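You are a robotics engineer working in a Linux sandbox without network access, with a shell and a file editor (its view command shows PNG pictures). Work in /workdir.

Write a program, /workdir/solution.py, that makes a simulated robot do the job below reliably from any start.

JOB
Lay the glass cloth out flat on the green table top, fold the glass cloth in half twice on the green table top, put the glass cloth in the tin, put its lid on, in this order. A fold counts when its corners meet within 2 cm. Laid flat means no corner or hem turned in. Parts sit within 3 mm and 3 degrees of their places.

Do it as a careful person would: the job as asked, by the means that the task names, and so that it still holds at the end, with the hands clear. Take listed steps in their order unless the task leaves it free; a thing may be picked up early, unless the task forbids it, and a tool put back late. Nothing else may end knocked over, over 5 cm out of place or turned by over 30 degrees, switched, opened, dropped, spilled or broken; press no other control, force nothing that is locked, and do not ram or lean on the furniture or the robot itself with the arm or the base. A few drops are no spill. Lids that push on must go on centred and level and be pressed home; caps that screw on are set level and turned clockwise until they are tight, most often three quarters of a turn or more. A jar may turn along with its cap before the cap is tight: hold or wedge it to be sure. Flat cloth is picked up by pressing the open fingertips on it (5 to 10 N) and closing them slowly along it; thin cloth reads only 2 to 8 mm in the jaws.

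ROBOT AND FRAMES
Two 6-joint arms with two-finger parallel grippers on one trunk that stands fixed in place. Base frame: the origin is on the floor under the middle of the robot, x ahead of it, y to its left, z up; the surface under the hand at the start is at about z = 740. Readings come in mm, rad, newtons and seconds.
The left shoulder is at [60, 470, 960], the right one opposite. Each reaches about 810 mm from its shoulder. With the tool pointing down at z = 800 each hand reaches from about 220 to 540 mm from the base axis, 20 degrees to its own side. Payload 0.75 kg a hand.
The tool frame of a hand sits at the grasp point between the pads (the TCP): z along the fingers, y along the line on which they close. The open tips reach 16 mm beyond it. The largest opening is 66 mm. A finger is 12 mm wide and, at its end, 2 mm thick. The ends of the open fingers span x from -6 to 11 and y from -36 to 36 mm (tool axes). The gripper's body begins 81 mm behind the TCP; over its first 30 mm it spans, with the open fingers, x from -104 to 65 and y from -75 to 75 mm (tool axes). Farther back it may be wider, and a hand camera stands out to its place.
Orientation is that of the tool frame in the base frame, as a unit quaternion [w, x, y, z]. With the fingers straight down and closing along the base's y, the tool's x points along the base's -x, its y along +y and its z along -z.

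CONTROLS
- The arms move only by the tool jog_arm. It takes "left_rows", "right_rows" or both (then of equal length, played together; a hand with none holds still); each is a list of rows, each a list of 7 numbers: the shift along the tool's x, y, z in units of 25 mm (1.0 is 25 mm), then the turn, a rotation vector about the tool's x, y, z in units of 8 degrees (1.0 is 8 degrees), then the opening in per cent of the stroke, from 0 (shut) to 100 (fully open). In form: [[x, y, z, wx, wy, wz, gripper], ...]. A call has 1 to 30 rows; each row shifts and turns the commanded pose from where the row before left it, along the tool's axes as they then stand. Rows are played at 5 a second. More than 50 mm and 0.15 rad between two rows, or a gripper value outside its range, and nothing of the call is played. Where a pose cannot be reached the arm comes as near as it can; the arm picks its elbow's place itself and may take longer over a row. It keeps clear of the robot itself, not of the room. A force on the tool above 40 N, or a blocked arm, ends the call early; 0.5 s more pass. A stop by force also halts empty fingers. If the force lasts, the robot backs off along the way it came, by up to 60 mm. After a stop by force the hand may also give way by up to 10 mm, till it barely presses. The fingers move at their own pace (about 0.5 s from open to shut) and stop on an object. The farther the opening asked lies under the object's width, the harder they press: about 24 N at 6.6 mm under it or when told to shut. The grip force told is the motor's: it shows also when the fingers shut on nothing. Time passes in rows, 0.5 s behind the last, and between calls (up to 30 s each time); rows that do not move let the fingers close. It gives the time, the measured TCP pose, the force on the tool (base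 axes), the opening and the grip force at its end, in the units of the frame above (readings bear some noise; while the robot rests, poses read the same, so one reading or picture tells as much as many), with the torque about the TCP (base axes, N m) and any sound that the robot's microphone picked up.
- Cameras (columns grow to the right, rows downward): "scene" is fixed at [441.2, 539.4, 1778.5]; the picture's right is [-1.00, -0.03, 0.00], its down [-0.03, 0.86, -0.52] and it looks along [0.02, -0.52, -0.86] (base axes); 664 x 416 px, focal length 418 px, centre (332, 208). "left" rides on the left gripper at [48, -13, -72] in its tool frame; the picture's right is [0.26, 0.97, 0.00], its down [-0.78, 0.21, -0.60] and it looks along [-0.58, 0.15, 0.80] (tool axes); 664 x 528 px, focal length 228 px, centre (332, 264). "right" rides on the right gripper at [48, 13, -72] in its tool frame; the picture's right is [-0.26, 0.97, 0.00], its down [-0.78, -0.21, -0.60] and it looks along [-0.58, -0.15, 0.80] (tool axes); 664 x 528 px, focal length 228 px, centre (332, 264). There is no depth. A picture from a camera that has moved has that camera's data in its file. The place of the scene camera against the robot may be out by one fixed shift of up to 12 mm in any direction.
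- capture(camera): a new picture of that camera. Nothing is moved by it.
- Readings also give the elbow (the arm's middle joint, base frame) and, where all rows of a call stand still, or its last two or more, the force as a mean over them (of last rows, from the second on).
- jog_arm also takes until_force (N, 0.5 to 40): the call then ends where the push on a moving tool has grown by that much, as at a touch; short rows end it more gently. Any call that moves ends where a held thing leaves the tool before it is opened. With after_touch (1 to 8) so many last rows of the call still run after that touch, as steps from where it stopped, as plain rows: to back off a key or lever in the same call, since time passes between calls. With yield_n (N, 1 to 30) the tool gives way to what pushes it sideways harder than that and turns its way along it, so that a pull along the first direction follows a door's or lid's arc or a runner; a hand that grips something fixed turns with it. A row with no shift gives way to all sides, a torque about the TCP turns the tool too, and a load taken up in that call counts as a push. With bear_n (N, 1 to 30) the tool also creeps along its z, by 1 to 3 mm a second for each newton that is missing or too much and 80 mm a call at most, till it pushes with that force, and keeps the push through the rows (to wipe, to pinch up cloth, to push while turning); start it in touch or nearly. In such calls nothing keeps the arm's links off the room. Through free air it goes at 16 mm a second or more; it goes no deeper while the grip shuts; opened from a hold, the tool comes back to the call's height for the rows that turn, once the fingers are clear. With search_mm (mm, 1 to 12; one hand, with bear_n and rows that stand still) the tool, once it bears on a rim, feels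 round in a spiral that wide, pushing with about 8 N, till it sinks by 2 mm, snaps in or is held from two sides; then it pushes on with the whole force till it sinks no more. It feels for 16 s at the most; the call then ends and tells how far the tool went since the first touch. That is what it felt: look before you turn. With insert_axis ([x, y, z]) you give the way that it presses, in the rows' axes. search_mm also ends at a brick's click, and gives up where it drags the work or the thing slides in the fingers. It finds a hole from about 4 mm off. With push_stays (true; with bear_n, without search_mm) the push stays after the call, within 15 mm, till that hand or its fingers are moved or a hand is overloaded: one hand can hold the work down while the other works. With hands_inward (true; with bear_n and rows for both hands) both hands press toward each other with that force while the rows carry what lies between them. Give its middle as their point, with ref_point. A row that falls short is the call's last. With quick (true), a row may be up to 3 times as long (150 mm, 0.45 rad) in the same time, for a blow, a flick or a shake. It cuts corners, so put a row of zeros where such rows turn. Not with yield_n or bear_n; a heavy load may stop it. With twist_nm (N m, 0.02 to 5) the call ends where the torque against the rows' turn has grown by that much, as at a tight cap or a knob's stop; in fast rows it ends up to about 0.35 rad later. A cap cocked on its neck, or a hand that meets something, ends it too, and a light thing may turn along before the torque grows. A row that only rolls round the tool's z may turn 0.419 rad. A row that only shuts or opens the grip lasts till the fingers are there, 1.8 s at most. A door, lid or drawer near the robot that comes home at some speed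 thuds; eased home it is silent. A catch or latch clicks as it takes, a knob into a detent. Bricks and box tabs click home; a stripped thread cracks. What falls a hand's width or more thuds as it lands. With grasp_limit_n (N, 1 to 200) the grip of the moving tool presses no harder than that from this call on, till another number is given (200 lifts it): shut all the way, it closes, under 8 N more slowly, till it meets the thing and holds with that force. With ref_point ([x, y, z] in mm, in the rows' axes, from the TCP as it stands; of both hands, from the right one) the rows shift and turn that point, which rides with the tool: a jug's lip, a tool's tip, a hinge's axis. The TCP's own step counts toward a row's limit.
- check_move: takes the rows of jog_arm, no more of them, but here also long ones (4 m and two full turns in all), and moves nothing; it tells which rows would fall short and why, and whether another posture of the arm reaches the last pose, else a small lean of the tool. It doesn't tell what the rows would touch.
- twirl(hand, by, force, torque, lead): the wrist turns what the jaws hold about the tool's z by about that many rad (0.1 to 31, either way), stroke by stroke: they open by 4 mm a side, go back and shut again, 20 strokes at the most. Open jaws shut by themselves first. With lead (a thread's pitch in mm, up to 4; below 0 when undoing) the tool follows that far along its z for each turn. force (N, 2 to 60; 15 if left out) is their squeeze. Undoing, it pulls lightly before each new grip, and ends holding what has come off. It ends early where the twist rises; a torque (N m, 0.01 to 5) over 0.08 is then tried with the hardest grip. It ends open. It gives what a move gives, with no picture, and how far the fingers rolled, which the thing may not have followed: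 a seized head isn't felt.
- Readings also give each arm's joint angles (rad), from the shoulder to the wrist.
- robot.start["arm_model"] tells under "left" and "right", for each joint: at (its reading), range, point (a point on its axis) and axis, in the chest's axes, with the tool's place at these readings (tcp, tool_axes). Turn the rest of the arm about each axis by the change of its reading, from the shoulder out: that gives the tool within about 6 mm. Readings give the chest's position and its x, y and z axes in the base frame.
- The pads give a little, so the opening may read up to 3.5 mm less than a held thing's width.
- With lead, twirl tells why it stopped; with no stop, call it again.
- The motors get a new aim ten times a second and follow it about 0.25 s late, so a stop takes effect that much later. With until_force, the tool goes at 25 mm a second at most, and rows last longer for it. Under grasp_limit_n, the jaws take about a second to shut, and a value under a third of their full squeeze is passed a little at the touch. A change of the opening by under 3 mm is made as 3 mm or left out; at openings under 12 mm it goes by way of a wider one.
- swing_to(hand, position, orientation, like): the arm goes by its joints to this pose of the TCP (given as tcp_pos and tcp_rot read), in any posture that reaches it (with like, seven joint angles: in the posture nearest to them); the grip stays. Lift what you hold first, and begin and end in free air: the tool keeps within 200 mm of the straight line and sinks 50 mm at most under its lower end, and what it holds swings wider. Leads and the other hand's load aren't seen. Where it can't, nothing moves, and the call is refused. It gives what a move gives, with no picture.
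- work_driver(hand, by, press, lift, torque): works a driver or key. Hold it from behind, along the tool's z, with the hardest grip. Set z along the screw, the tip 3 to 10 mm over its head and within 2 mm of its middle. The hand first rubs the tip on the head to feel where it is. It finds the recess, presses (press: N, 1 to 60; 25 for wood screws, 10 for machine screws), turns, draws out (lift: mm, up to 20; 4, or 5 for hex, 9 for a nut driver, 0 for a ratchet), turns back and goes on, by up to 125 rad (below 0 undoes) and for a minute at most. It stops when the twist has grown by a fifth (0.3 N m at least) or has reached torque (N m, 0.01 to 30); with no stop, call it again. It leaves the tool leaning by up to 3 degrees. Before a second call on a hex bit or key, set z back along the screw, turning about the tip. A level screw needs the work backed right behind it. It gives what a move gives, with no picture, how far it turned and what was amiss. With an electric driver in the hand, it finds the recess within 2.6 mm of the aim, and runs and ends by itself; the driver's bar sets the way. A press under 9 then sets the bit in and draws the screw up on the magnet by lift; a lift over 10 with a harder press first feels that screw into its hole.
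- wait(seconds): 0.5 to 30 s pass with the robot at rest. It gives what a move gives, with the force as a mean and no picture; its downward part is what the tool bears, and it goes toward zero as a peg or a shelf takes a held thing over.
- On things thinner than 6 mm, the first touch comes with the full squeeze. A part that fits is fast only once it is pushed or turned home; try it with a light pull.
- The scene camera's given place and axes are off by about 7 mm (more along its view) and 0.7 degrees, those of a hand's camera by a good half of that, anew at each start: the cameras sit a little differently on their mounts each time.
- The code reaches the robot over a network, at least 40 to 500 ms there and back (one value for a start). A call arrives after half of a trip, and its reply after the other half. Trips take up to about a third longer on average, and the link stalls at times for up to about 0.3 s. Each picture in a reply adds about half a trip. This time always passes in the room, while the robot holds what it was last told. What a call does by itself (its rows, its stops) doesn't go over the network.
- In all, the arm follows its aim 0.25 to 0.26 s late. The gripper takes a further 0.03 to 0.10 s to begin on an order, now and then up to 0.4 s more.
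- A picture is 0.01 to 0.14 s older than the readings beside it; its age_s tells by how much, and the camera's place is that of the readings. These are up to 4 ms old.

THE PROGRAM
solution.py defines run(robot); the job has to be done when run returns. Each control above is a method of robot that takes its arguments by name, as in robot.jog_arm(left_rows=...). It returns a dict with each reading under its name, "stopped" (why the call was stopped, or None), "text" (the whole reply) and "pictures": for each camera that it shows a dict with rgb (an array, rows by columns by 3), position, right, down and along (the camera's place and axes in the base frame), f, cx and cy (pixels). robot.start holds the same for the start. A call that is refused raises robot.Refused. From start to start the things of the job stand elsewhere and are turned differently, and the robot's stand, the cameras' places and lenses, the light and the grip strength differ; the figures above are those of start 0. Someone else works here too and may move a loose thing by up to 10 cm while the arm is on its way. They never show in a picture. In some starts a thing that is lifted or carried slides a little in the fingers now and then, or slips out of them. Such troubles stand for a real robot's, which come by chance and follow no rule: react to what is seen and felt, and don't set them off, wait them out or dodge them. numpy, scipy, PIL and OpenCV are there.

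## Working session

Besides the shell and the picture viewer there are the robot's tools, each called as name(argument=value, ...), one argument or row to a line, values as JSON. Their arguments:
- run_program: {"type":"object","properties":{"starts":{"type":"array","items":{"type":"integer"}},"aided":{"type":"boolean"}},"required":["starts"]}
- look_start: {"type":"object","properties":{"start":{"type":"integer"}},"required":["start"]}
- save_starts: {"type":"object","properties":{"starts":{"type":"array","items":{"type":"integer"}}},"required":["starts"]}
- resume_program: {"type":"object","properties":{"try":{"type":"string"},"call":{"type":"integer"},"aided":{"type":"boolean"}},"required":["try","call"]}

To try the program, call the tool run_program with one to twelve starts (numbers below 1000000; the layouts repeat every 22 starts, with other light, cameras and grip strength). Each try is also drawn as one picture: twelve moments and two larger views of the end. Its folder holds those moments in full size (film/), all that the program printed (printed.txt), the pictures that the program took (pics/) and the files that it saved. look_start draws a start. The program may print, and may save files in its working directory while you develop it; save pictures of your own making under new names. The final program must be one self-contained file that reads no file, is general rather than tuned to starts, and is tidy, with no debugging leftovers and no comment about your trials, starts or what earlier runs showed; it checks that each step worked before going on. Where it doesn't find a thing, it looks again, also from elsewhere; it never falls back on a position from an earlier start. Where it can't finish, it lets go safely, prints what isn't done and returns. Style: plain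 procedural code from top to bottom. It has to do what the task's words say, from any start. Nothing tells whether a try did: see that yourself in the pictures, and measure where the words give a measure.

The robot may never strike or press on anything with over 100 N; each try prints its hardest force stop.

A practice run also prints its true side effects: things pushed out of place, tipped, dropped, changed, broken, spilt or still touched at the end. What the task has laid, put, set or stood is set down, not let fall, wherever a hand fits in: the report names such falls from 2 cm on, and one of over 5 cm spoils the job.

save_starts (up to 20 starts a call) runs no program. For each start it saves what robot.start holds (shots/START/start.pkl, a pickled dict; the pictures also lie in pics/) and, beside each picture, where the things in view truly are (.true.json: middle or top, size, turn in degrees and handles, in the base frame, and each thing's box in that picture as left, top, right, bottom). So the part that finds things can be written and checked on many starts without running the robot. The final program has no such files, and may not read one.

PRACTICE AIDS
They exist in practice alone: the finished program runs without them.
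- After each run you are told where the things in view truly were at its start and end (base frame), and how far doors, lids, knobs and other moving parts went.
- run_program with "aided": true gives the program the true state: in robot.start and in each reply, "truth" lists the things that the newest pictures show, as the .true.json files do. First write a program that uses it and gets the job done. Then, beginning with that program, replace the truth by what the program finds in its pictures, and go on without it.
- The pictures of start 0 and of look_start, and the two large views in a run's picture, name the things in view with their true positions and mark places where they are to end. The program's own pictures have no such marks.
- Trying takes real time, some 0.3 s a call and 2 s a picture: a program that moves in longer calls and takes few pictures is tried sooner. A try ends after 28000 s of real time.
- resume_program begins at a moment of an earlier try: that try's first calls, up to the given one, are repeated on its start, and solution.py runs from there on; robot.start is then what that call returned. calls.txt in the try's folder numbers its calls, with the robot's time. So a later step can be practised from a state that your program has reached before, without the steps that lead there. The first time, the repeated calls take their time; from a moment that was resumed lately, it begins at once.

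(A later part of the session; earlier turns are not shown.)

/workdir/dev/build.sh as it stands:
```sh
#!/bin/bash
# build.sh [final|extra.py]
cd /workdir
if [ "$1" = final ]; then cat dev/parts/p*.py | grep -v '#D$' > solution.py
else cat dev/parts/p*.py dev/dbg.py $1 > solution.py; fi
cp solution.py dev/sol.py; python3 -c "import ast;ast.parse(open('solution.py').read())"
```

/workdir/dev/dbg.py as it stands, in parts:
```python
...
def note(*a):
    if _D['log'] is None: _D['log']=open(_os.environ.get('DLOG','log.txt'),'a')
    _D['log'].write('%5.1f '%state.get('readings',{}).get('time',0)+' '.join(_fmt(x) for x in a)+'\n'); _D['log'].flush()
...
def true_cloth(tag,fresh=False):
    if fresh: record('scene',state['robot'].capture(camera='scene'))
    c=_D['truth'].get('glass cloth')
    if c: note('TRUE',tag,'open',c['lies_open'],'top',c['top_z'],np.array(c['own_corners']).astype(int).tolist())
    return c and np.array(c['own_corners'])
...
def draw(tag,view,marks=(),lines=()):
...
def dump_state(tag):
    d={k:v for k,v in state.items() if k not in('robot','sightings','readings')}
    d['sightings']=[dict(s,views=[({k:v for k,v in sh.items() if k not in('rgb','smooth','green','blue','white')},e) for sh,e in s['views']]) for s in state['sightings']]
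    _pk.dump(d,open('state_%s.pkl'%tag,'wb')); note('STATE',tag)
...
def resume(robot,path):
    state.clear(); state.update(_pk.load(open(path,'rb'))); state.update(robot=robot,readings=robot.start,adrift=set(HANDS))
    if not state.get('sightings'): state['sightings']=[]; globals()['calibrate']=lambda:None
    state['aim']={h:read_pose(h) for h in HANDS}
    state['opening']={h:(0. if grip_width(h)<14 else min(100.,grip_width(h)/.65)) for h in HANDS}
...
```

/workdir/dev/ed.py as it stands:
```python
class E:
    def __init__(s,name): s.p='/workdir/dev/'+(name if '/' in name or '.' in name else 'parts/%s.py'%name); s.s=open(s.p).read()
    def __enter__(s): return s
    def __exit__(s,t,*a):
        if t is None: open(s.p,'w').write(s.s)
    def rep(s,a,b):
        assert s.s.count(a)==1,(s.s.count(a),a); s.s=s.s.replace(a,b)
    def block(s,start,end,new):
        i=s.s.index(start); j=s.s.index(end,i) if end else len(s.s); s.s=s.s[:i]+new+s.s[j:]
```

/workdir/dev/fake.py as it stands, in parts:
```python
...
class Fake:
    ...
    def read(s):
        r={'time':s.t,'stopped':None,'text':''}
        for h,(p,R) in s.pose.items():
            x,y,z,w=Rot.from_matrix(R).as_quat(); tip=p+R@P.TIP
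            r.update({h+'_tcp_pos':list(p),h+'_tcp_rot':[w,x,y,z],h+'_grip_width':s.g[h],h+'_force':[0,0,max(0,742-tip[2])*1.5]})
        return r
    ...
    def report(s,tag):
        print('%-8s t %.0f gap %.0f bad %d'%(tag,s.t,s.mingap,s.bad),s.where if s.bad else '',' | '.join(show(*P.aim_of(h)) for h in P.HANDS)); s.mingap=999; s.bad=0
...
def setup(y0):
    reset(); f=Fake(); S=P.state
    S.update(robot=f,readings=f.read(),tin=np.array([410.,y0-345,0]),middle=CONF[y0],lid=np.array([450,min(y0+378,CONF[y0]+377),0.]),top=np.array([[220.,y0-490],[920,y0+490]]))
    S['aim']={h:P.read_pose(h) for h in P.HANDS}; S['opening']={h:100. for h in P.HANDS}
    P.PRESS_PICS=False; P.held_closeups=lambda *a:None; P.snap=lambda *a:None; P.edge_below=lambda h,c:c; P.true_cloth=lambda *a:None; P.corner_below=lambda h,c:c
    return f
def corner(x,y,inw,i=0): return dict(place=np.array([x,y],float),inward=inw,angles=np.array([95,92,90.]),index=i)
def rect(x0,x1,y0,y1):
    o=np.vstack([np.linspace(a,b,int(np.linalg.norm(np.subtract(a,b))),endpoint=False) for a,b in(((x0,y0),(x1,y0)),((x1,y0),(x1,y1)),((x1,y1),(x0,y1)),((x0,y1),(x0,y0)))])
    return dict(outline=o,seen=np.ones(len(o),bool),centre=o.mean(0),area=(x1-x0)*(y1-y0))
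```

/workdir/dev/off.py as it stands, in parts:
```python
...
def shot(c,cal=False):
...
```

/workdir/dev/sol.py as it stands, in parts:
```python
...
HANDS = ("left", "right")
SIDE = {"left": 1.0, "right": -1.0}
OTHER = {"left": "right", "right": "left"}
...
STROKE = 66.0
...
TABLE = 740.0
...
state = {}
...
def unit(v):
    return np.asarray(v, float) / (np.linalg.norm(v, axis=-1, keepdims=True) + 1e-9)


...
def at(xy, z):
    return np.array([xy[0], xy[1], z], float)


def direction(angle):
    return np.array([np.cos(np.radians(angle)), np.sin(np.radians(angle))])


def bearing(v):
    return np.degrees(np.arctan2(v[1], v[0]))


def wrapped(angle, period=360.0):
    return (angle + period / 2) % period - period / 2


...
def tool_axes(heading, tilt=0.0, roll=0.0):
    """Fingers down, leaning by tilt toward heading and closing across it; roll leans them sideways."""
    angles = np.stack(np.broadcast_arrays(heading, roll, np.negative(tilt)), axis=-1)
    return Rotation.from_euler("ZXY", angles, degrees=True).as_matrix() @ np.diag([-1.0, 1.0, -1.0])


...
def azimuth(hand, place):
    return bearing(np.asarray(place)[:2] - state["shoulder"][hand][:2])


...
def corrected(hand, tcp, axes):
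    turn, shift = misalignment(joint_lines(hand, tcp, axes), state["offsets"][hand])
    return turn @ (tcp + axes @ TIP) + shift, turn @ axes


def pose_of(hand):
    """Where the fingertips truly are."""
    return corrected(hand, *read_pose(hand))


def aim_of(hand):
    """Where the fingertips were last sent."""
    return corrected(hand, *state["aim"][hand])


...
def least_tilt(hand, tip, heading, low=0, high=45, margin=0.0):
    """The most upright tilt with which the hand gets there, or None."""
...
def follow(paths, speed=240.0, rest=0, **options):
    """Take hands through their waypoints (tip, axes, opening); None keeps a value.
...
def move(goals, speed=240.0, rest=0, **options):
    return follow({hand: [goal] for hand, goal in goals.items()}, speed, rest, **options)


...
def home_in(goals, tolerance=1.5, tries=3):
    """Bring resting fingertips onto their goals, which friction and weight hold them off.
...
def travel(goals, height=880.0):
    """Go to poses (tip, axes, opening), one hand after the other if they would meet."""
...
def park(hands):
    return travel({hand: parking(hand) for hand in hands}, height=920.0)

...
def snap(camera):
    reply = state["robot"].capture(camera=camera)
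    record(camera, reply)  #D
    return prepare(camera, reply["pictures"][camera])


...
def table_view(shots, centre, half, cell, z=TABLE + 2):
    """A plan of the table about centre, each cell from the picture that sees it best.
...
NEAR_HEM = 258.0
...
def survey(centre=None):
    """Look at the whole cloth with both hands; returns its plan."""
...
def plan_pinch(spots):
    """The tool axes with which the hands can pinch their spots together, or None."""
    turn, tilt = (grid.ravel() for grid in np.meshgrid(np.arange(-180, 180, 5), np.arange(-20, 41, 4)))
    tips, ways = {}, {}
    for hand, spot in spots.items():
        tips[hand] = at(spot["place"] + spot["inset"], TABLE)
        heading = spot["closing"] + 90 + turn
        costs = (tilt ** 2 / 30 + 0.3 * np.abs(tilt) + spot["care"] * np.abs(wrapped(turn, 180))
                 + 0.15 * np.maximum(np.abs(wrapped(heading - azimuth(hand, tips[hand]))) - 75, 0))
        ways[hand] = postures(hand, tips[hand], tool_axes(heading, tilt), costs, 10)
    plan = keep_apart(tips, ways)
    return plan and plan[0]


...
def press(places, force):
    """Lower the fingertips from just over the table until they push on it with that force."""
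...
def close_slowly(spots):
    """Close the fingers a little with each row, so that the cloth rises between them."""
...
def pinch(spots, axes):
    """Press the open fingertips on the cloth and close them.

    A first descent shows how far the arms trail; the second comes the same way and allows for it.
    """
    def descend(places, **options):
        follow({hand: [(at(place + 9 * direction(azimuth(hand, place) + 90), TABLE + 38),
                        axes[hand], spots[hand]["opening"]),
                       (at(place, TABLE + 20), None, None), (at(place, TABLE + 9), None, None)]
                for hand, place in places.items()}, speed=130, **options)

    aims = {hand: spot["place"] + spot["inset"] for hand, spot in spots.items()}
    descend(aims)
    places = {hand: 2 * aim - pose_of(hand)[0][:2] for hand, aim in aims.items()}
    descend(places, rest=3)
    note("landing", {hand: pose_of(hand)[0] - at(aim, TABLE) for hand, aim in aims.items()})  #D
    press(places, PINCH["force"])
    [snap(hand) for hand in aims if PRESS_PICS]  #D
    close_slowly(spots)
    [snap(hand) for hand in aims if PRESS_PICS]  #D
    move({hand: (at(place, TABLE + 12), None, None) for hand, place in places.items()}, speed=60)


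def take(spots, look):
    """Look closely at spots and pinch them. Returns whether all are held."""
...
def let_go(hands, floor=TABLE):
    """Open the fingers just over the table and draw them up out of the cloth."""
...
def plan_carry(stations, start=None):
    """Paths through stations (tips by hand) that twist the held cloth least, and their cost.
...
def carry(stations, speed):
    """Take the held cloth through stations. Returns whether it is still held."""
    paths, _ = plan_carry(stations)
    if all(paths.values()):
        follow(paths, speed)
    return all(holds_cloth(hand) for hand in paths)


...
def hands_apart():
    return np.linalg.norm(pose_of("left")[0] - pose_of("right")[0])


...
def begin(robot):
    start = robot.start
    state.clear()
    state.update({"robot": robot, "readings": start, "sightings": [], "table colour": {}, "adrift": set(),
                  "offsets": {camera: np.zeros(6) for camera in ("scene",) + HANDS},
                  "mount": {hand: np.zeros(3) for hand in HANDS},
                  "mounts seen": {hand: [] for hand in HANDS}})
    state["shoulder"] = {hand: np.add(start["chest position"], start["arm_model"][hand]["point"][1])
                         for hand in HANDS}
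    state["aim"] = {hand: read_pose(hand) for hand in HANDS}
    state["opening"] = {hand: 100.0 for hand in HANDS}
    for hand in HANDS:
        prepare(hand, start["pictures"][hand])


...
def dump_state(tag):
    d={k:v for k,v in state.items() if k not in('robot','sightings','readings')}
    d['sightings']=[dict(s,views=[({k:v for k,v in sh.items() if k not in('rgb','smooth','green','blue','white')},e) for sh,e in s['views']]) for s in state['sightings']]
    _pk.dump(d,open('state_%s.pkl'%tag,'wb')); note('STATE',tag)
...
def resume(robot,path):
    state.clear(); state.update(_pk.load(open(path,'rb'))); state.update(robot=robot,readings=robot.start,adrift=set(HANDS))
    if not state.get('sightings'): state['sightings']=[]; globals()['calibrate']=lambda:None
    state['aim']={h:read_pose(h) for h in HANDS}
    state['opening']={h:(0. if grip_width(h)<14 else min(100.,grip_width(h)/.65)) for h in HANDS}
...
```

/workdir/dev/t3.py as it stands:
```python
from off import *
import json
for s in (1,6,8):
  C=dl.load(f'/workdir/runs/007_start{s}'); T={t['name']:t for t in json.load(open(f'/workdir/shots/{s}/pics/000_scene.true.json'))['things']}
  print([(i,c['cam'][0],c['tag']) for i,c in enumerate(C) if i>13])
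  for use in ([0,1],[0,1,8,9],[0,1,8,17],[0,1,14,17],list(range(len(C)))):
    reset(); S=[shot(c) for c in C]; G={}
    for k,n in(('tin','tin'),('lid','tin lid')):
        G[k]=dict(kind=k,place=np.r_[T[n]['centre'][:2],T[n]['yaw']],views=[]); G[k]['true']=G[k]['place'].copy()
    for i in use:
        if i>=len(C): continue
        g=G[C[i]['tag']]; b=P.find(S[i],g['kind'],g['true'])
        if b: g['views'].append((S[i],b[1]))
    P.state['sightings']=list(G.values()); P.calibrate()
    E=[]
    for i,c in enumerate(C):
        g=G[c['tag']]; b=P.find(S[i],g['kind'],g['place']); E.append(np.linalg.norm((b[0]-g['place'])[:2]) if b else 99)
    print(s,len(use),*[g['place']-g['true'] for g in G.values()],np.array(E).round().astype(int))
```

View /workdir/view/a.png

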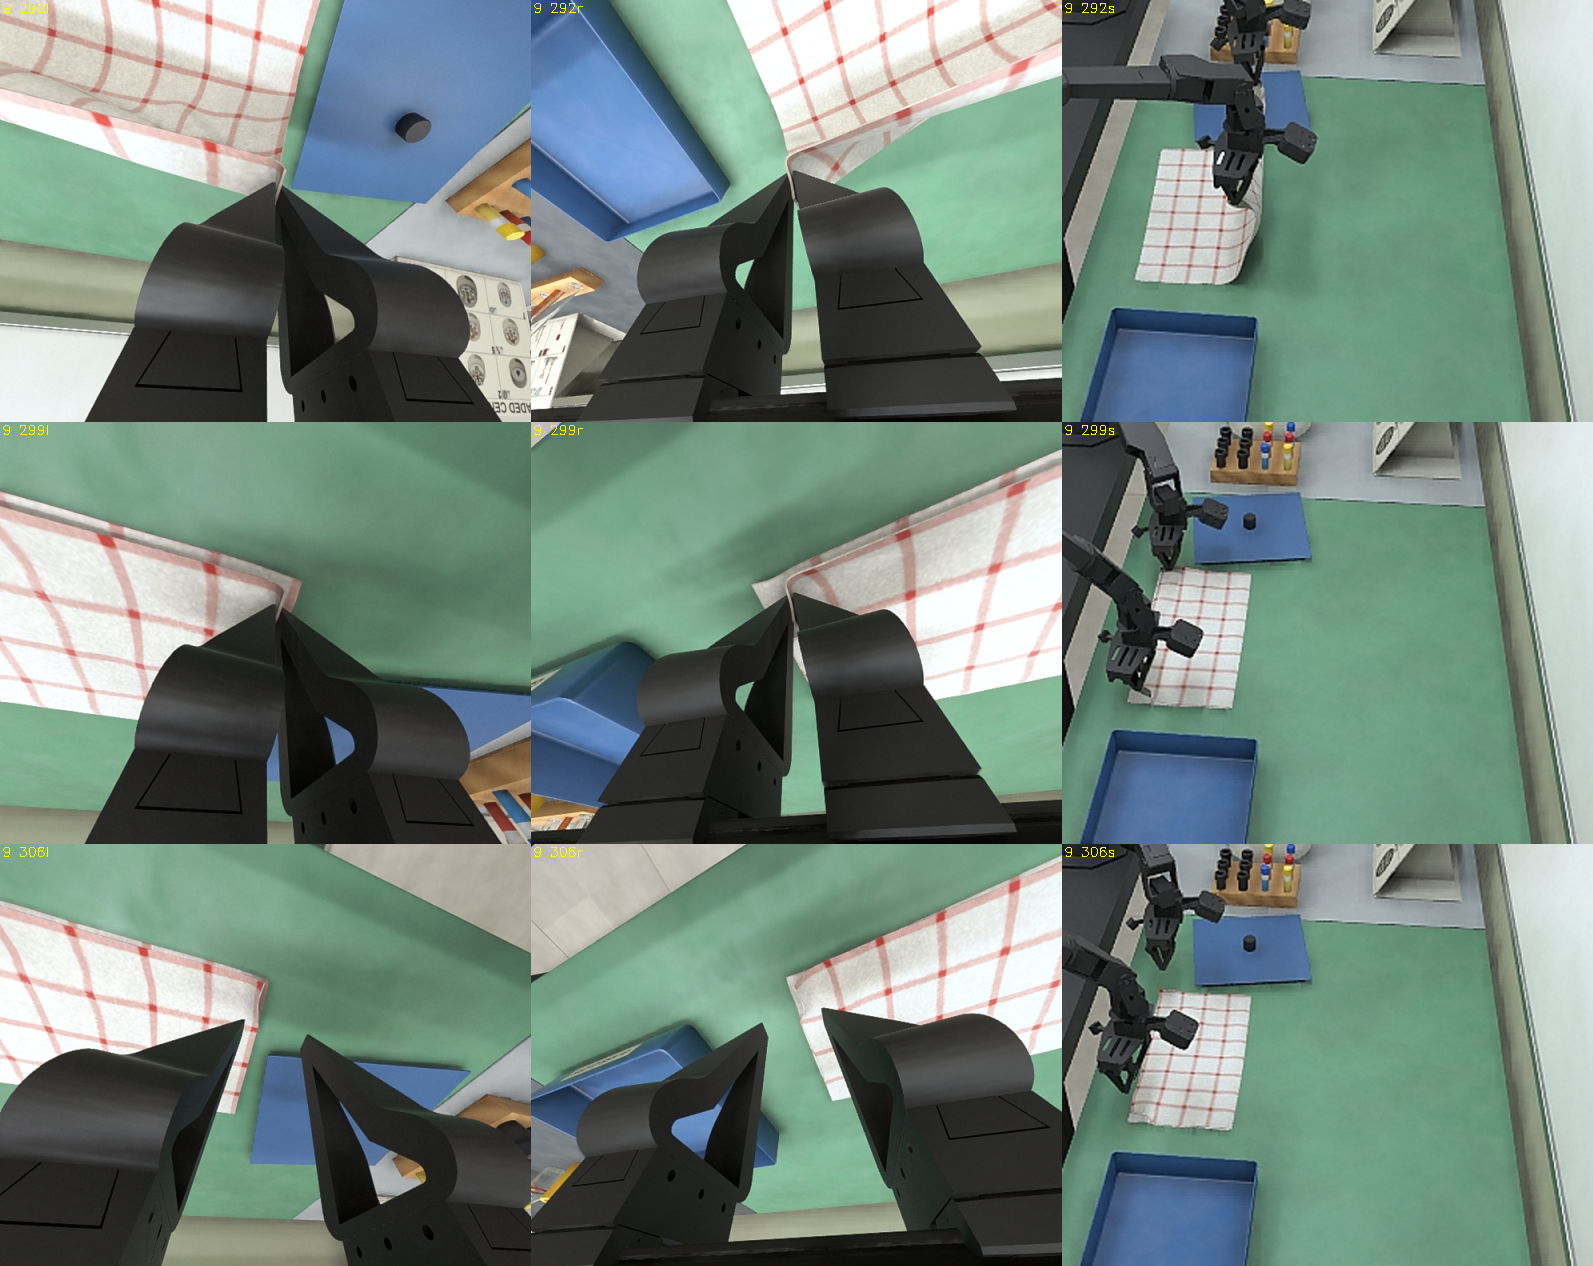

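```bash
cd /workdir; cp -r dev/parts dev/parts_v3
cat > dev/parts/p6.py <<'E'

# ---------------------------------------------------------------- folding

FOLD = {"opening": [44.0, 50.0], "inset": [26.0, 32.0]}


def rectangle(view, angle):
    """The corners of a rectangle of cloth whose far side lies toward about that bearing.

    They are the near left, near right, far right and far left one.
    """
    outline = view["outline"]
    places = np.array([outline[np.argmax(outline @ direction(angle + turn))] for turn in (135, 225, 315, 45)])
    inward = unit(np.roll(places, 1, axis=0) - places) + unit(np.roll(places, -1, axis=0) - places)
    return [{"place": place, "inward": bearing(way)} for place, way in zip(places, inward)]


def diagonal_spot(corner, opening, inset):
    return dict(corner, closing=corner["inward"] + 90, care=1.0, opening=opening,
                inset=inset * direction(corner["inward"]))


def overhang(hand, shot, outward):
    """How far the cloth's edge between the hands lies beyond a hand's tips toward that bearing."""
    tip = corrected(hand, shot["tcp"], shot["tool"])[0][:2]
    view = table_view([shot], tip, 100, 0.7)
    if view["outline"] is None:
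        return None
    beyond, inboard = ((view["outline"][view["seen"]] - tip) @ direction(outward + turn)
                       for turn in (0, SIDE[hand] * 90))
    edge = beyond[(beyond > -15) & (inboard > 8) & (inboard < 45)]
    draw("over" + hand[0], view, [tip] + ([tip + np.median(edge) * direction(outward) + 26 * direction(outward + SIDE[hand] * 90)] if len(edge) else []))  #D
    return np.median(edge) if len(edge) > 12 else None


def lay_double(span, y, held_by):
    """Drag half of the hanging cloth out and bring the held edge back onto the free one."""
    def row(x, z):
        return {hand: np.array([x[hand] if isinstance(x, dict) else x, y + SIDE[hand] * span / 2, TABLE + z])
                for hand in HANDS}

    near = NEAR_HEM + 5
    carry([row(near, 385)], 220)
    carry([row(near + 7, 355), row(near + 95, 285), row(near + 210, 175)], 200)
    true_cloth("out", True)  #D
    carry([row(near + 175, 175), row(near + 125, 125), row(near + 80, 72)], 140)
    free = {hand: overhang(hand, snap(hand), 180) for hand in HANDS}
    true_cloth("mid", True)  #D
    ends = {hand: pose_of(hand)[0][0] - free[hand] + held_by[hand] for hand in HANDS}
    note("free", free, "held", held_by, "ends", ends)  #D
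    carry([row({hand: x + ahead for hand, x in ends.items()}, z) for ahead, z in ((15, 38), (0, 16))], 100)
    home_in({hand: np.array([ends[hand], pose_of(hand)[0][1]]) for hand in HANDS}, 2.5, 2)
    short = {hand: (overhang(hand, snap(hand), 180) or 0) - held_by[hand] for hand in HANDS}
    true_cloth("end", True)  #D
    note("short", short)  #D


def fold(left, right, layers, y):
    grip = FOLD["opening"][layers - 1], FOLD["inset"][layers - 1]
    spots = {"left": diagonal_spot(left, *grip), "right": diagonal_spot(right, *grip)}
    outward = bearing(left["place"] - right["place"]) + 90
    if not take(spots, corner_below):
        return False
    held_by = {hand: overhang(hand, state["pressed"][hand], outward) for hand in HANDS}
    true_cloth("taken", True); [snap(hand) for hand in HANDS]  #D
    span = hands_apart()
    tips = {hand: pose_of(hand)[0][:2] for hand in HANDS}
    middle = (tips["left"] + tips["right"]) / 2
    stations = []
    for share, z in ((0, 60), (0.1, 200), (0.3, 330), (0.65, 390), (1, 390)):
        centre = middle + share * ([330, y] - middle) - (1 - share) * z / 4 * direction(outward)
        run = direction(90 + (1 - share) * wrapped(outward - 180))
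        stations.append({hand: at(centre + SIDE[hand] * (span - 6 * (z < 100)) / 2 * run, TABLE + z) for hand in HANDS})
    carry(stations, 180)
    true_cloth("hang", True); [snap(hand) for hand in HANDS]  #D
    lay_double(span + 4, y, held_by)
    let_go(HANDS, TABLE + 2 * layers)
    true_cloth("free", True); [snap(hand) for hand in HANDS]  #D
E
PYTHONPATH=dev python3 - <<'E'
from ed import E
with E('p5') as e:
    e.rep('''    [snap(hand) for hand in aims if PRESS_PICS]  #D
    close_slowly(spots)
    [snap(hand) for hand in aims if PRESS_PICS]  #D
''','''    state["pressed"].update({hand: snap(hand) for hand in aims})
    close_slowly(spots)
''')
with E('p9') as e:
    e.rep('"adrift": set(),','"adrift": set(),\n                  "pressed": {},')
with E('dbg.py') as e:
    e.rep("adrift=set(HANDS))","adrift=set(HANDS),pressed={})")
    e.rep("('robot','sightings','readings')","('robot','sightings','readings','pressed')")
E
cat dev/fake.py; cat /tmp/t3.py
```

```text
import sys; sys.path.insert(0,'/workdir/dev')
from off import *
from scipy.spatial.transform import Rotation as Rot
class Fake:
    Refused=RuntimeError
    def __init__(s,verbose=True):
        s.pose={h:(P.parking(h)[0]-P.parking(h)[1]@P.TIP,P.parking(h)[1]) for h in P.HANDS}; s.g={h:66. for h in P.HANDS}; s.t=0; s.mingap=999; s.bad=0; s.held=2.5
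    def read(s):
        r={'time':s.t,'stopped':None,'text':''}
        for h,(p,R) in s.pose.items():
            x,y,z,w=Rot.from_matrix(R).as_quat(); tip=p+R@P.TIP
            r.update({h+'_tcp_pos':list(p),h+'_tcp_rot':[w,x,y,z],h+'_grip_width':s.g[h],h+'_force':[0,0,max(0,742-tip[2])*1.5]})
        return r
    def jog_arm(s,**k):
        n=max(len(v) for a,v in k.items() if a.endswith('_rows')); assert n<=30
        for i in range(n):
            for h in P.HANDS:
                if h+'_rows' in k:
                    r=np.array(k[h+'_rows'][i]); p,R=s.pose[h]
                    assert np.linalg.norm(r[:3])<=2 and np.linalg.norm(r[3:6])*8<=8.59
                    s.pose[h]=(p+R@r[:3]*25,R@Rot.from_rotvec(np.radians(r[3:6]*8)).as_matrix()); s.g[h]=max(s.held,r[6]*.66)
                    p,R=s.pose[h]
                    if not P.within_reach(h,p+R@P.TIP,R,-8) or not P.clear_of_things(p+R@P.TIP+[3,0,8],R): s.bad+=1; s.where=(h,p+R@P.TIP,P.within_reach(h,p+R@P.TIP,R,-8))
            s.mingap=min(s.mingap,P.gap_between(*[P.arm_balls(h,p+R@P.TIP,R) for h,(p,R) in s.pose.items()]))
        s.t+=n*.2+.7
        return s.read()
    def report(s,tag):
        print('%-8s t %.0f gap %.0f bad %d'%(tag,s.t,s.mingap,s.bad),s.where if s.bad else '',' | '.join(show(*P.aim_of(h)) for h in P.HANDS)); s.mingap=999; s.bad=0
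def show(p,R): return '(%.0f %.0f %.0f) '%tuple(p)+P.posture(R)
CONF={-35:0,65:33,-135:-88,-85:-42,165:138}
def setup(y0):
    reset(); f=Fake(); S=P.state
    S.update(robot=f,readings=f.read(),tin=np.array([410.,y0-345,0]),middle=CONF[y0],lid=np.array([450,min(y0+378,CONF[y0]+377),0.]),top=np.array([[220.,y0-490],[920,y0+490]]))
    S['aim']={h:P.read_pose(h) for h in P.HANDS}; S['opening']={h:100. for h in P.HANDS}
    P.PRESS_PICS=False; P.held_closeups=lambda *a:None; P.snap=lambda *a:None; P.edge_below=lambda h,c:c; P.true_cloth=lambda *a:None; P.corner_below=lambda h,c:c
    return f
def corner(x,y,inw,i=0): return dict(place=np.array([x,y],float),inward=inw,angles=np.array([95,92,90.]),index=i)
def rect(x0,x1,y0,y1):
    o=np.vstack([np.linspace(a,b,int(np.linalg.norm(np.subtract(a,b))),endpoint=False) for a,b in(((x0,y0),(x1,y0)),((x1,y0),(x1,y1)),((x1,y1),(x0,y1)),((x0,y1),(x0,y0)))])
    return dict(outline=o,seen=np.ones(len(o),bool),centre=o.mean(0),area=(x1-x0)*(y1-y0))
import sys,os,time; sys.path.insert(0,'/workdir/dev')
import fake, sol as S, numpy as np
from fake import *
def turned(c,a,hx,hy):
    v=rect(-hx,hx,-hy,hy); v['outline']=v['outline']@S.about_z(a)[:2,:2].T+c; v['centre']=c; return v
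op,ol=S.pinch,S.let_go
def pin(spots,axes):
    op(spots,axes); f.report('pinch')
def lg(h,*a):
    f.report('end'); ol(h,*a)
S.pinch,S.let_go=pin,lg; S.measure_tin=lambda *a:None
for y0 in (-35,-135,65,165):
    f=setup(y0); m=CONF[y0]; t=time.time(); print('==',y0)
    S.state['lid']=np.array([590.,y0+370,0])
    S.first_fold(rect(258,604,m-173,m+173))
    S.second_fold(turned(S.strip_place(),30,86,173))
    S.put_in_tin(turned(S.pad_place(),-5,86,86))
    print('cpu %.1f'%(time.time()-t))
```

```bash
cd /workdir; cat > dev/x11.py <<'E'

FLAT_TRIES=8
def round_hook(attempt,faults): return faults
def pairs(tag):
    c=true_cloth(tag,True); d=lambda i,j: round(float(np.linalg.norm(c[i]-c[j])))
    print(tag,c.astype(int).tolist(),'03',d(0,3),'12',d(1,2),'01',d(0,1),'23',d(2,3),'02',d(0,2),'13',d(1,3))
def run(robot):
    resume(robot,'/workdir/runs/013_start9/state_flat.pkl')
    view=table_view([snap(c) for c in HANDS+('scene',)],np.array([425.,-80]),330,1.5)
    nl,nr,fr,fl=rectangle(view,0)
    fold(nl,nr,1,-70.); pairs('fold1')
    view=survey(np.array([350.,-70])); draw('fold1',view); dump_state('fold1')
    nl,nr,fr,fl=rectangle(view,0)
    fold(fl,nl,2,-60.); pairs('fold2')
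    view=survey(np.array([350.,-60])); draw('fold2',view); dump_state('fold2')
E
bash dev/build.sh dev/x11.py; cat > /tmp/t4.py <<'E'
import sys,os,time; sys.path.insert(0,'/workdir/dev')
import fake, sol as S, numpy as np
from fake import *
op,ol,oc=S.pinch,S.let_go,S.carry
def pin(spots,axes):
    op(spots,axes); f.report('pinch')
def lg(h,*a):
    f.report('end'); ol(h,*a)
def ca(st,sp):
    c=S.plan_carry(st)[1]; r=oc(st,sp); f.report('c %.0f'%c); return r
S.pinch,S.let_go,S.carry=pin,lg,ca; S.measure_tin=lambda *a:None
S.overhang=lambda h,s,o:20. if s is None and S.pose_of(h)[0][2]<770 else 65.
for y0,m,ys,end in ((-35,0,125,'r'),(-135,-88,-70,'l')):
    f=setup(y0); S.state['pressed']={}; t=time.time(); print('==',y0)
    S.state['lid']=np.array([590.,y0+370,0])
    nl,nr,fr,fl=S.rectangle(rect(258,604,m-173,m+173),0); S.fold(nl,nr,1,ys)
    nl,nr,fr,fl=S.rectangle(rect(245,425,ys-173,ys+173),0)
    S.fold(*((nr,fr) if end=='r' else (fl,nl)),2,0.)
    print('cpu %.1f'%(time.time()-t))
E
python3 /tmp/t4.py
```

```text
== -35
pinch    t 12 gap 93 bad 0  (276 155 752) hd -45 tl -0 ro 0 | (276 -155 752) hd 45 tl -0 ro 0
c 19     t 16 gap 87 bad 0  (330 280 1130) hd -45 tl -0 ro 0 | (330 -30 1130) hd 45 tl 20 ro 0
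c 7      t 17 gap 127 bad 0  (263 282 1125) hd -45 tl -0 ro 0 | (263 -32 1125) hd 45 tl 15 ro 0
c 16     t 19 gap 116 bad 0  (473 282 915) hd -45 tl -0 ro 0 | (473 -32 915) hd 45 tl 15 ro 0
c 8      t 22 gap 97 bad 0  (343 282 812) hd -45 tl -0 ro 0 | (343 -32 812) hd 45 tl -0 ro 0
c 0      t 23 gap 97 bad 0  (298 282 756) hd -45 tl -0 ro 0 | (298 -32 756) hd 45 tl -0 ro 0
end      t 23 gap 999 bad 0  (298 282 756) hd -45 tl -0 ro 0 | (298 -32 756) hd 45 tl -0 ro 0
pinch    t 44 gap 16 bad 0  (268 -25 752) hd -125 tl 4 ro 0 | (402 -25 752) hd -45 tl -20 ro 0
c 145    t 48 gap 35 bad 0  (330 67 1130) hd 155 tl -15 ro 0 | (330 -67 1130) hd -95 tl -25 ro 0
c 21     t 50 gap 49 bad 0  (263 69 1125) hd 155 tl -5 ro 0 | (263 -69 1125) hd -95 tl -35 ro 0
c 57     t 52 gap 40 bad 0  (473 69 915) hd 165 tl -10 ro -0 | (473 -69 915) hd -95 tl -30 ro 0
c 48     t 54 gap 40 bad 0  (343 69 812) hd 165 tl -10 ro 0 | (343 -69 812) hd -95 tl -30 ro 0
c 38     t 56 gap 39 bad 0  (298 69 756) hd 165 tl -0 ro 10 | (298 -69 756) hd -95 tl -25 ro 0
end      t 56 gap 999 bad 0  (298 69 756) hd 165 tl -0 ro 10 | (298 -69 756) hd -95 tl -25 ro 0
cpu 2.4
== -135
pinch    t 12 gap 92 bad 0  (276 67 752) hd -45 tl -0 ro 0 | (276 -243 752) hd 45 tl -0 ro 0
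c 17     t 16 gap 87 bad 0  (330 85 1130) hd -45 tl 10 ro 0 | (330 -225 1130) hd 45 tl -0 ro 0
c 3      t 17 gap 97 bad 0  (263 87 1125) hd -45 tl -0 ro 0 | (263 -227 1125) hd 45 tl -0 ro 0
c 3      t 19 gap 97 bad 0  (473 87 915) hd -45 tl 5 ro 0 | (473 -227 915) hd 45 tl -0 ro 0
c 1      t 22 gap 97 bad 0  (343 87 812) hd -45 tl -0 ro 0 | (343 -227 812) hd 45 tl -0 ro 0
c 0      t 23 gap 97 bad 0  (298 87 756) hd -45 tl -0 ro 0 | (298 -227 756) hd 45 tl -0 ro 0
end      t 23 gap 999 bad 0  (298 87 756) hd -45 tl -0 ro 0 | (298 -227 756) hd 45 tl -0 ro 0
pinch    t 44 gap 25 bad 0  (402 80 752) hd 45 tl -20 ro 0 | (268 80 752) hd 130 tl 8 ro 0
c 145    t 48 gap 32 bad 0  (330 67 1130) hd 95 tl -25 ro 0 | (330 -67 1130) hd -160 tl -15 ro 0
c 21     t 49 gap 43 bad 0  (263 69 1125) hd 95 tl -35 ro 0 | (263 -69 1125) hd -160 tl -5 ro 0
c 54     t 52 gap 41 bad 0  (473 69 915) hd 95 tl -20 ro 0 | (473 -69 915) hd -160 tl -20 ro 0
c 48     t 54 gap 45 bad 0  (343 69 812) hd 95 tl -20 ro 0 | (343 -69 812) hd -160 tl -20 ro 0
c 42     t 56 gap 41 bad 0  (298 69 756) hd 95 tl -30 ro 10 | (298 -69 756) hd -160 tl -0 ro 0
end      t 56 gap 999 bad 0  (298 69 756) hd 95 tl -30 ro 10 | (298 -69 756) hd -160 tl -0 ro 0
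cpu 2.2
```

```bash
cd /workdir; PYTHONPATH=dev python3 - <<'E'
from ed import E
with E('p5') as e:
    e.rep('''        costs = (tilt ** 2 / 30 + 0.3 * np.abs(tilt) + spot["care"] * np.abs(wrapped(turn, 180))
''','''        costs = (tilt ** 2 / 30 + 0.3 * np.abs(tilt) + spot["care"] * np.abs(wrapped(turn, 180))
                 + spot.get("facing", 0) * (np.abs(wrapped(heading - spot["inward"])) > 90)
''')
with E('p6') as e:
    e.rep('care=1.0, opening=opening,','care=1.0, facing=200, opening=opening,')
    e.rep('def lay_double(span, y, held_by):','def lay_double(span, near, y, held_by):')
    e.rep('    near = NEAR_HEM + 5\n','')
    e.rep('def fold(left, right, layers, y):','def fold(left, right, layers, near, y):')
    e.rep('lay_double(span + 4, y, held_by)','lay_double(span + 4, near, y, held_by)')
    e.rep('([330, y] - middle)','([near + 30, y] - middle)')
    e.s+='''

def twist(centre, angle, goal):
    """Press the open fingertips on the cloth's centre and slide it to goal, turning it by angle."""
    hand = "left" if centre[1] + goal[1] > 0 else "right"
    shares = np.linspace(0, 1, 5)
    places = [centre + share * (goal - centre) for share in shares]
    headings = azimuth(hand, centre) + (shares - 0.5) * angle
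    tilt = max(least_tilt(hand, at(place, TABLE), heading, margin=8) for place, heading in zip(places, headings))
    park([OTHER[hand]])
    travel({hand: (at(centre, TABLE + 50), tool_axes(headings[0], tilt), STROKE)}, height=865.0)
    move({hand: (at(centre, TABLE + 12), None, None)}, speed=100, rest=3)
    press({hand: centre}, 5.0)
    height = aim_of(hand)[0][2]
    snap(hand)  #D
    follow({hand: [(at(place, height), tool_axes(heading, tilt), None)
                   for place, heading in zip(places[1:], headings[1:])]}, speed=60)
    snap(hand)  #D
    move({hand: (at(goal, TABLE + 80), None, None)}, speed=120)
'''
with E('x11.py') as e:
    e.block("    fold(nl,nr,1","",'''    fold(nl,nr,1,330.,-85.); pairs('fold1')
    view=survey(np.array([420.,-85])); draw('fold1',view); dump_state('fold1')
    twist(view['centre'],90,np.array([445.,-85])); pairs('twist')
    view=survey(np.array([440.,-85])); draw('twist',view); dump_state('twist')
    nl,nr,fr,fl=rectangle(view,0)
    fold(nl,nr,2,280.,-85.); pairs('fold2')
    view=survey(np.array([370.,-85])); draw('fold2',view); dump_state('fold2')
''') if False else None
s=open('dev/x11.py').read(); s=s[:s.index("    fold(nl,nr,1")]+'''    fold(nl,nr,1,330.,-85.); pairs('fold1')
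    view=survey(np.array([420.,-85])); draw('fold1',view); dump_state('fold1')
    twist(view['centre'],90,np.array([445.,-85])); pairs('twist')
    view=survey(np.array([440.,-85])); draw('twist',view); dump_state('twist')
    nl,nr,fr,fl=rectangle(view,0)
    fold(nl,nr,2,280.,-85.); pairs('fold2')
    view=survey(np.array([370.,-85])); draw('fold2',view); dump_state('fold2')
'''
open('dev/x11.py','w').write(s)
s=open('/tmp/t4.py').read(); s=s[:s.index("for y0,m")]+'''for y0,m in ((-35,0),(-135,-88),(165,138)):
    f=setup(y0); S.state['pressed']={}; t=time.time(); print('==',y0)
    S.state['lid']=np.array([590.,y0+370,0])
    nl,nr,fr,fl=S.rectangle(rect(258,604,m-173,m+173),0); S.fold(nl,nr,1,330.,m)
    S.twist(np.array([420.,m]),90,np.array([445.,m])); f.report('twist')
    nl,nr,fr,fl=S.rectangle(rect(272,618,m-88,m+88),0)
    S.fold(nl,nr,2,280.,m)
'''
open('/tmp/t4.py','w').write(s)
E
bash dev/build.sh dev/x11.py; python3 /tmp/t4.py
```

```text
== -35
pinch    t 12 gap 93 bad 0  (276 155 752) hd -45 tl -0 ro 0 | (276 -155 752) hd 45 tl -0 ro 0
c 9      t 16 gap 87 bad 0  (360 155 1130) hd -45 tl -0 ro 0 | (360 -155 1130) hd 45 tl -0 ro 0
c 0      t 16 gap 97 bad 0  (330 157 1125) hd -45 tl -0 ro 0 | (330 -157 1125) hd 45 tl -0 ro 0
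c 6      t 19 gap 97 bad 0  (540 157 915) hd -45 tl 5 ro 0 | (540 -157 915) hd 45 tl 5 ro 0
c 2      t 21 gap 97 bad 0  (410 157 812) hd -45 tl -0 ro 0 | (410 -157 812) hd 45 tl -0 ro 0
c 0      t 23 gap 97 bad 0  (365 157 756) hd -45 tl -0 ro 0 | (365 -157 756) hd 45 tl -0 ro 0
end      t 23 gap 999 bad 0  (365 157 756) hd -45 tl -0 ro 0 | (365 -157 756) hd 45 tl -0 ro 0
twist    t 39 gap 97 bad 0  (150 200 930) hd -70 tl -0 ro 0 | (445 0 820) hd 98 tl 15 ro 0
pinch    t 53 gap 27 bad 0  (295 65 752) hd -40 tl 28 ro 0 | (295 -65 752) hd 25 tl -0 ro 0
c 96     t 56 gap 38 bad 0  (310 65 1130) hd -40 tl 25 ro 0 | (310 -65 1130) hd 25 tl 10 ro 10
c 18     t 57 gap 47 bad 0  (280 67 1125) hd -40 tl 25 ro 0 | (280 -67 1125) hd 25 tl 10 ro 10
c 54     t 59 gap 47 bad 0  (490 67 915) hd -40 tl 25 ro 0 | (490 -67 915) hd 25 tl 10 ro 10
c 54     t 61 gap 47 bad 0  (360 67 812) hd -40 tl 25 ro 0 | (360 -67 812) hd 25 tl 10 ro 10
c 36     t 63 gap 47 bad 0  (315 67 756) hd -40 tl 25 ro 0 | (315 -67 756) hd 25 tl 10 ro 10
end      t 63 gap 999 bad 0  (315 67 756) hd -40 tl 25 ro 0 | (315 -67 756) hd 25 tl 10 ro 10
== -135
pinch    t 12 gap 92 bad 0  (276 67 752) hd -45 tl -0 ro 0 | (276 -243 752) hd 45 tl -0 ro 0
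c 25     t 16 gap 87 bad 0  (360 67 1130) hd -45 tl 20 ro 0 | (360 -243 1130) hd 45 tl -0 ro 0
c 7      t 17 gap 127 bad 0  (330 69 1125) hd -45 tl 15 ro 0 | (330 -245 1125) hd 45 tl -0 ro 0
c 20     t 19 gap 116 bad 0  (540 69 915) hd -45 tl 20 ro 0 | (540 -245 915) hd 45 tl -0 ro 0
c 11     t 21 gap 97 bad 0  (410 69 812) hd -45 tl -0 ro 0 | (410 -245 812) hd 45 tl -0 ro 0
c 0      t 23 gap 97 bad 0  (365 69 756) hd -45 tl -0 ro 0 | (365 -245 756) hd 45 tl -0 ro 0
end      t 23 gap 999 bad 0  (365 69 756) hd -45 tl -0 ro 0 | (365 -245 756) hd 45 tl -0 ro 0
twist    t 40 gap 97 bad 0  (150 200 930) hd -70 tl -0 ro 0 | (445 -88 820) hd 92 tl -0 ro 0
pinch    t 53 gap 29 bad 0  (295 -23 752) hd -45 tl 32 ro 0 | (295 -153 752) hd 30 tl -0 ro 0
c 75     t 56 gap 40 bad 0  (310 -23 1130) hd -45 tl 35 ro 0 | (310 -153 1130) hd 30 tl -0 ro 0
c 14     t 57 gap 44 bad 0  (280 -21 1125) hd -45 tl 35 ro 0 | (280 -155 1125) hd 30 tl -0 ro 0
c 42     t 60 gap 44 bad 0  (490 -21 915) hd -45 tl 35 ro 0 | (490 -155 915) hd 30 tl -0 ro 0
c 42     t 62 gap 44 bad 0  (360 -21 812) hd -45 tl 35 ro 0 | (360 -155 812) hd 30 tl -0 ro 0
c 28     t 64 gap 44 bad 0  (315 -21 756) hd -45 tl 35 ro 0 | (315 -155 756) hd 30 tl -0 ro 0
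end      t 64 gap 999 bad 0  (315 -21 756) hd -45 tl 35 ro 0 | (315 -155 756) hd 30 tl -0 ro 0
== 165
pinch    t 12 gap 77 bad 0  (276 293 752) hd -45 tl -0 ro 0 | (276 -17 752) hd 45 tl -8 ro 0
c 41     t 16 gap 84 bad 0  (360 293 1130) hd -45 tl -0 ro 0 | (360 -17 1130) hd 45 tl 30 ro 0
c 11     t 17 gap 151 bad 0  (330 295 1125) hd -45 tl -0 ro 0 | (330 -19 1125) hd 45 tl 25 ro 0
c 32     t 19 gap 139 bad 0  (540 295 915) hd -45 tl -0 ro 0 | (540 -19 915) hd 45 tl 30 ro 0
c 20     t 22 gap 97 bad 0  (410 295 812) hd -45 tl -0 ro 0 | (410 -19 812) hd 45 tl -0 ro 0
c 0      t 23 gap 97 bad 0  (365 295 756) hd -45 tl -0 ro 0 | (365 -19 756) hd 45 tl -0 ro 0
end      t 23 gap 999 bad 0  (365 295 756) hd -45 tl -0 ro 0 | (365 -19 756) hd 45 tl -0 ro 0
twist    t 40 gap 97 bad 0  (445 138 820) hd 2 tl -0 ro 0 | (150 -200 930) hd 70 tl -0 ro 0
pinch    t 53 gap 35 bad 0  (295 203 752) hd -30 tl -0 ro 0 | (295 73 752) hd 45 tl 32 ro 0
c 85     t 56 gap 40 bad 0  (310 203 1130) hd -30 tl -0 ro 0 | (310 73 1130) hd 45 tl 40 ro 0
c 16     t 57 gap 49 bad 0  (280 205 1125) hd -30 tl -0 ro 0 | (280 71 1125) hd 45 tl 40 ro 0
c 47     t 59 gap 44 bad 0  (490 205 915) hd -30 tl -0 ro 0 | (490 71 915) hd 45 tl 40 ro 0
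c 43     t 62 gap 44 bad 0  (360 205 812) hd -30 tl -0 ro 0 | (360 71 812) hd 45 tl 35 ro 0
c 28     t 63 gap 44 bad 0  (315 205 756) hd -30 tl -0 ro 0 | (315 71 756) hd 45 tl 35 ro 0
end      t 63 gap 999 bad 0  (315 205 756) hd -30 tl -0 ro 0 | (315 71 756) hd 45 tl 35 ro 0
```

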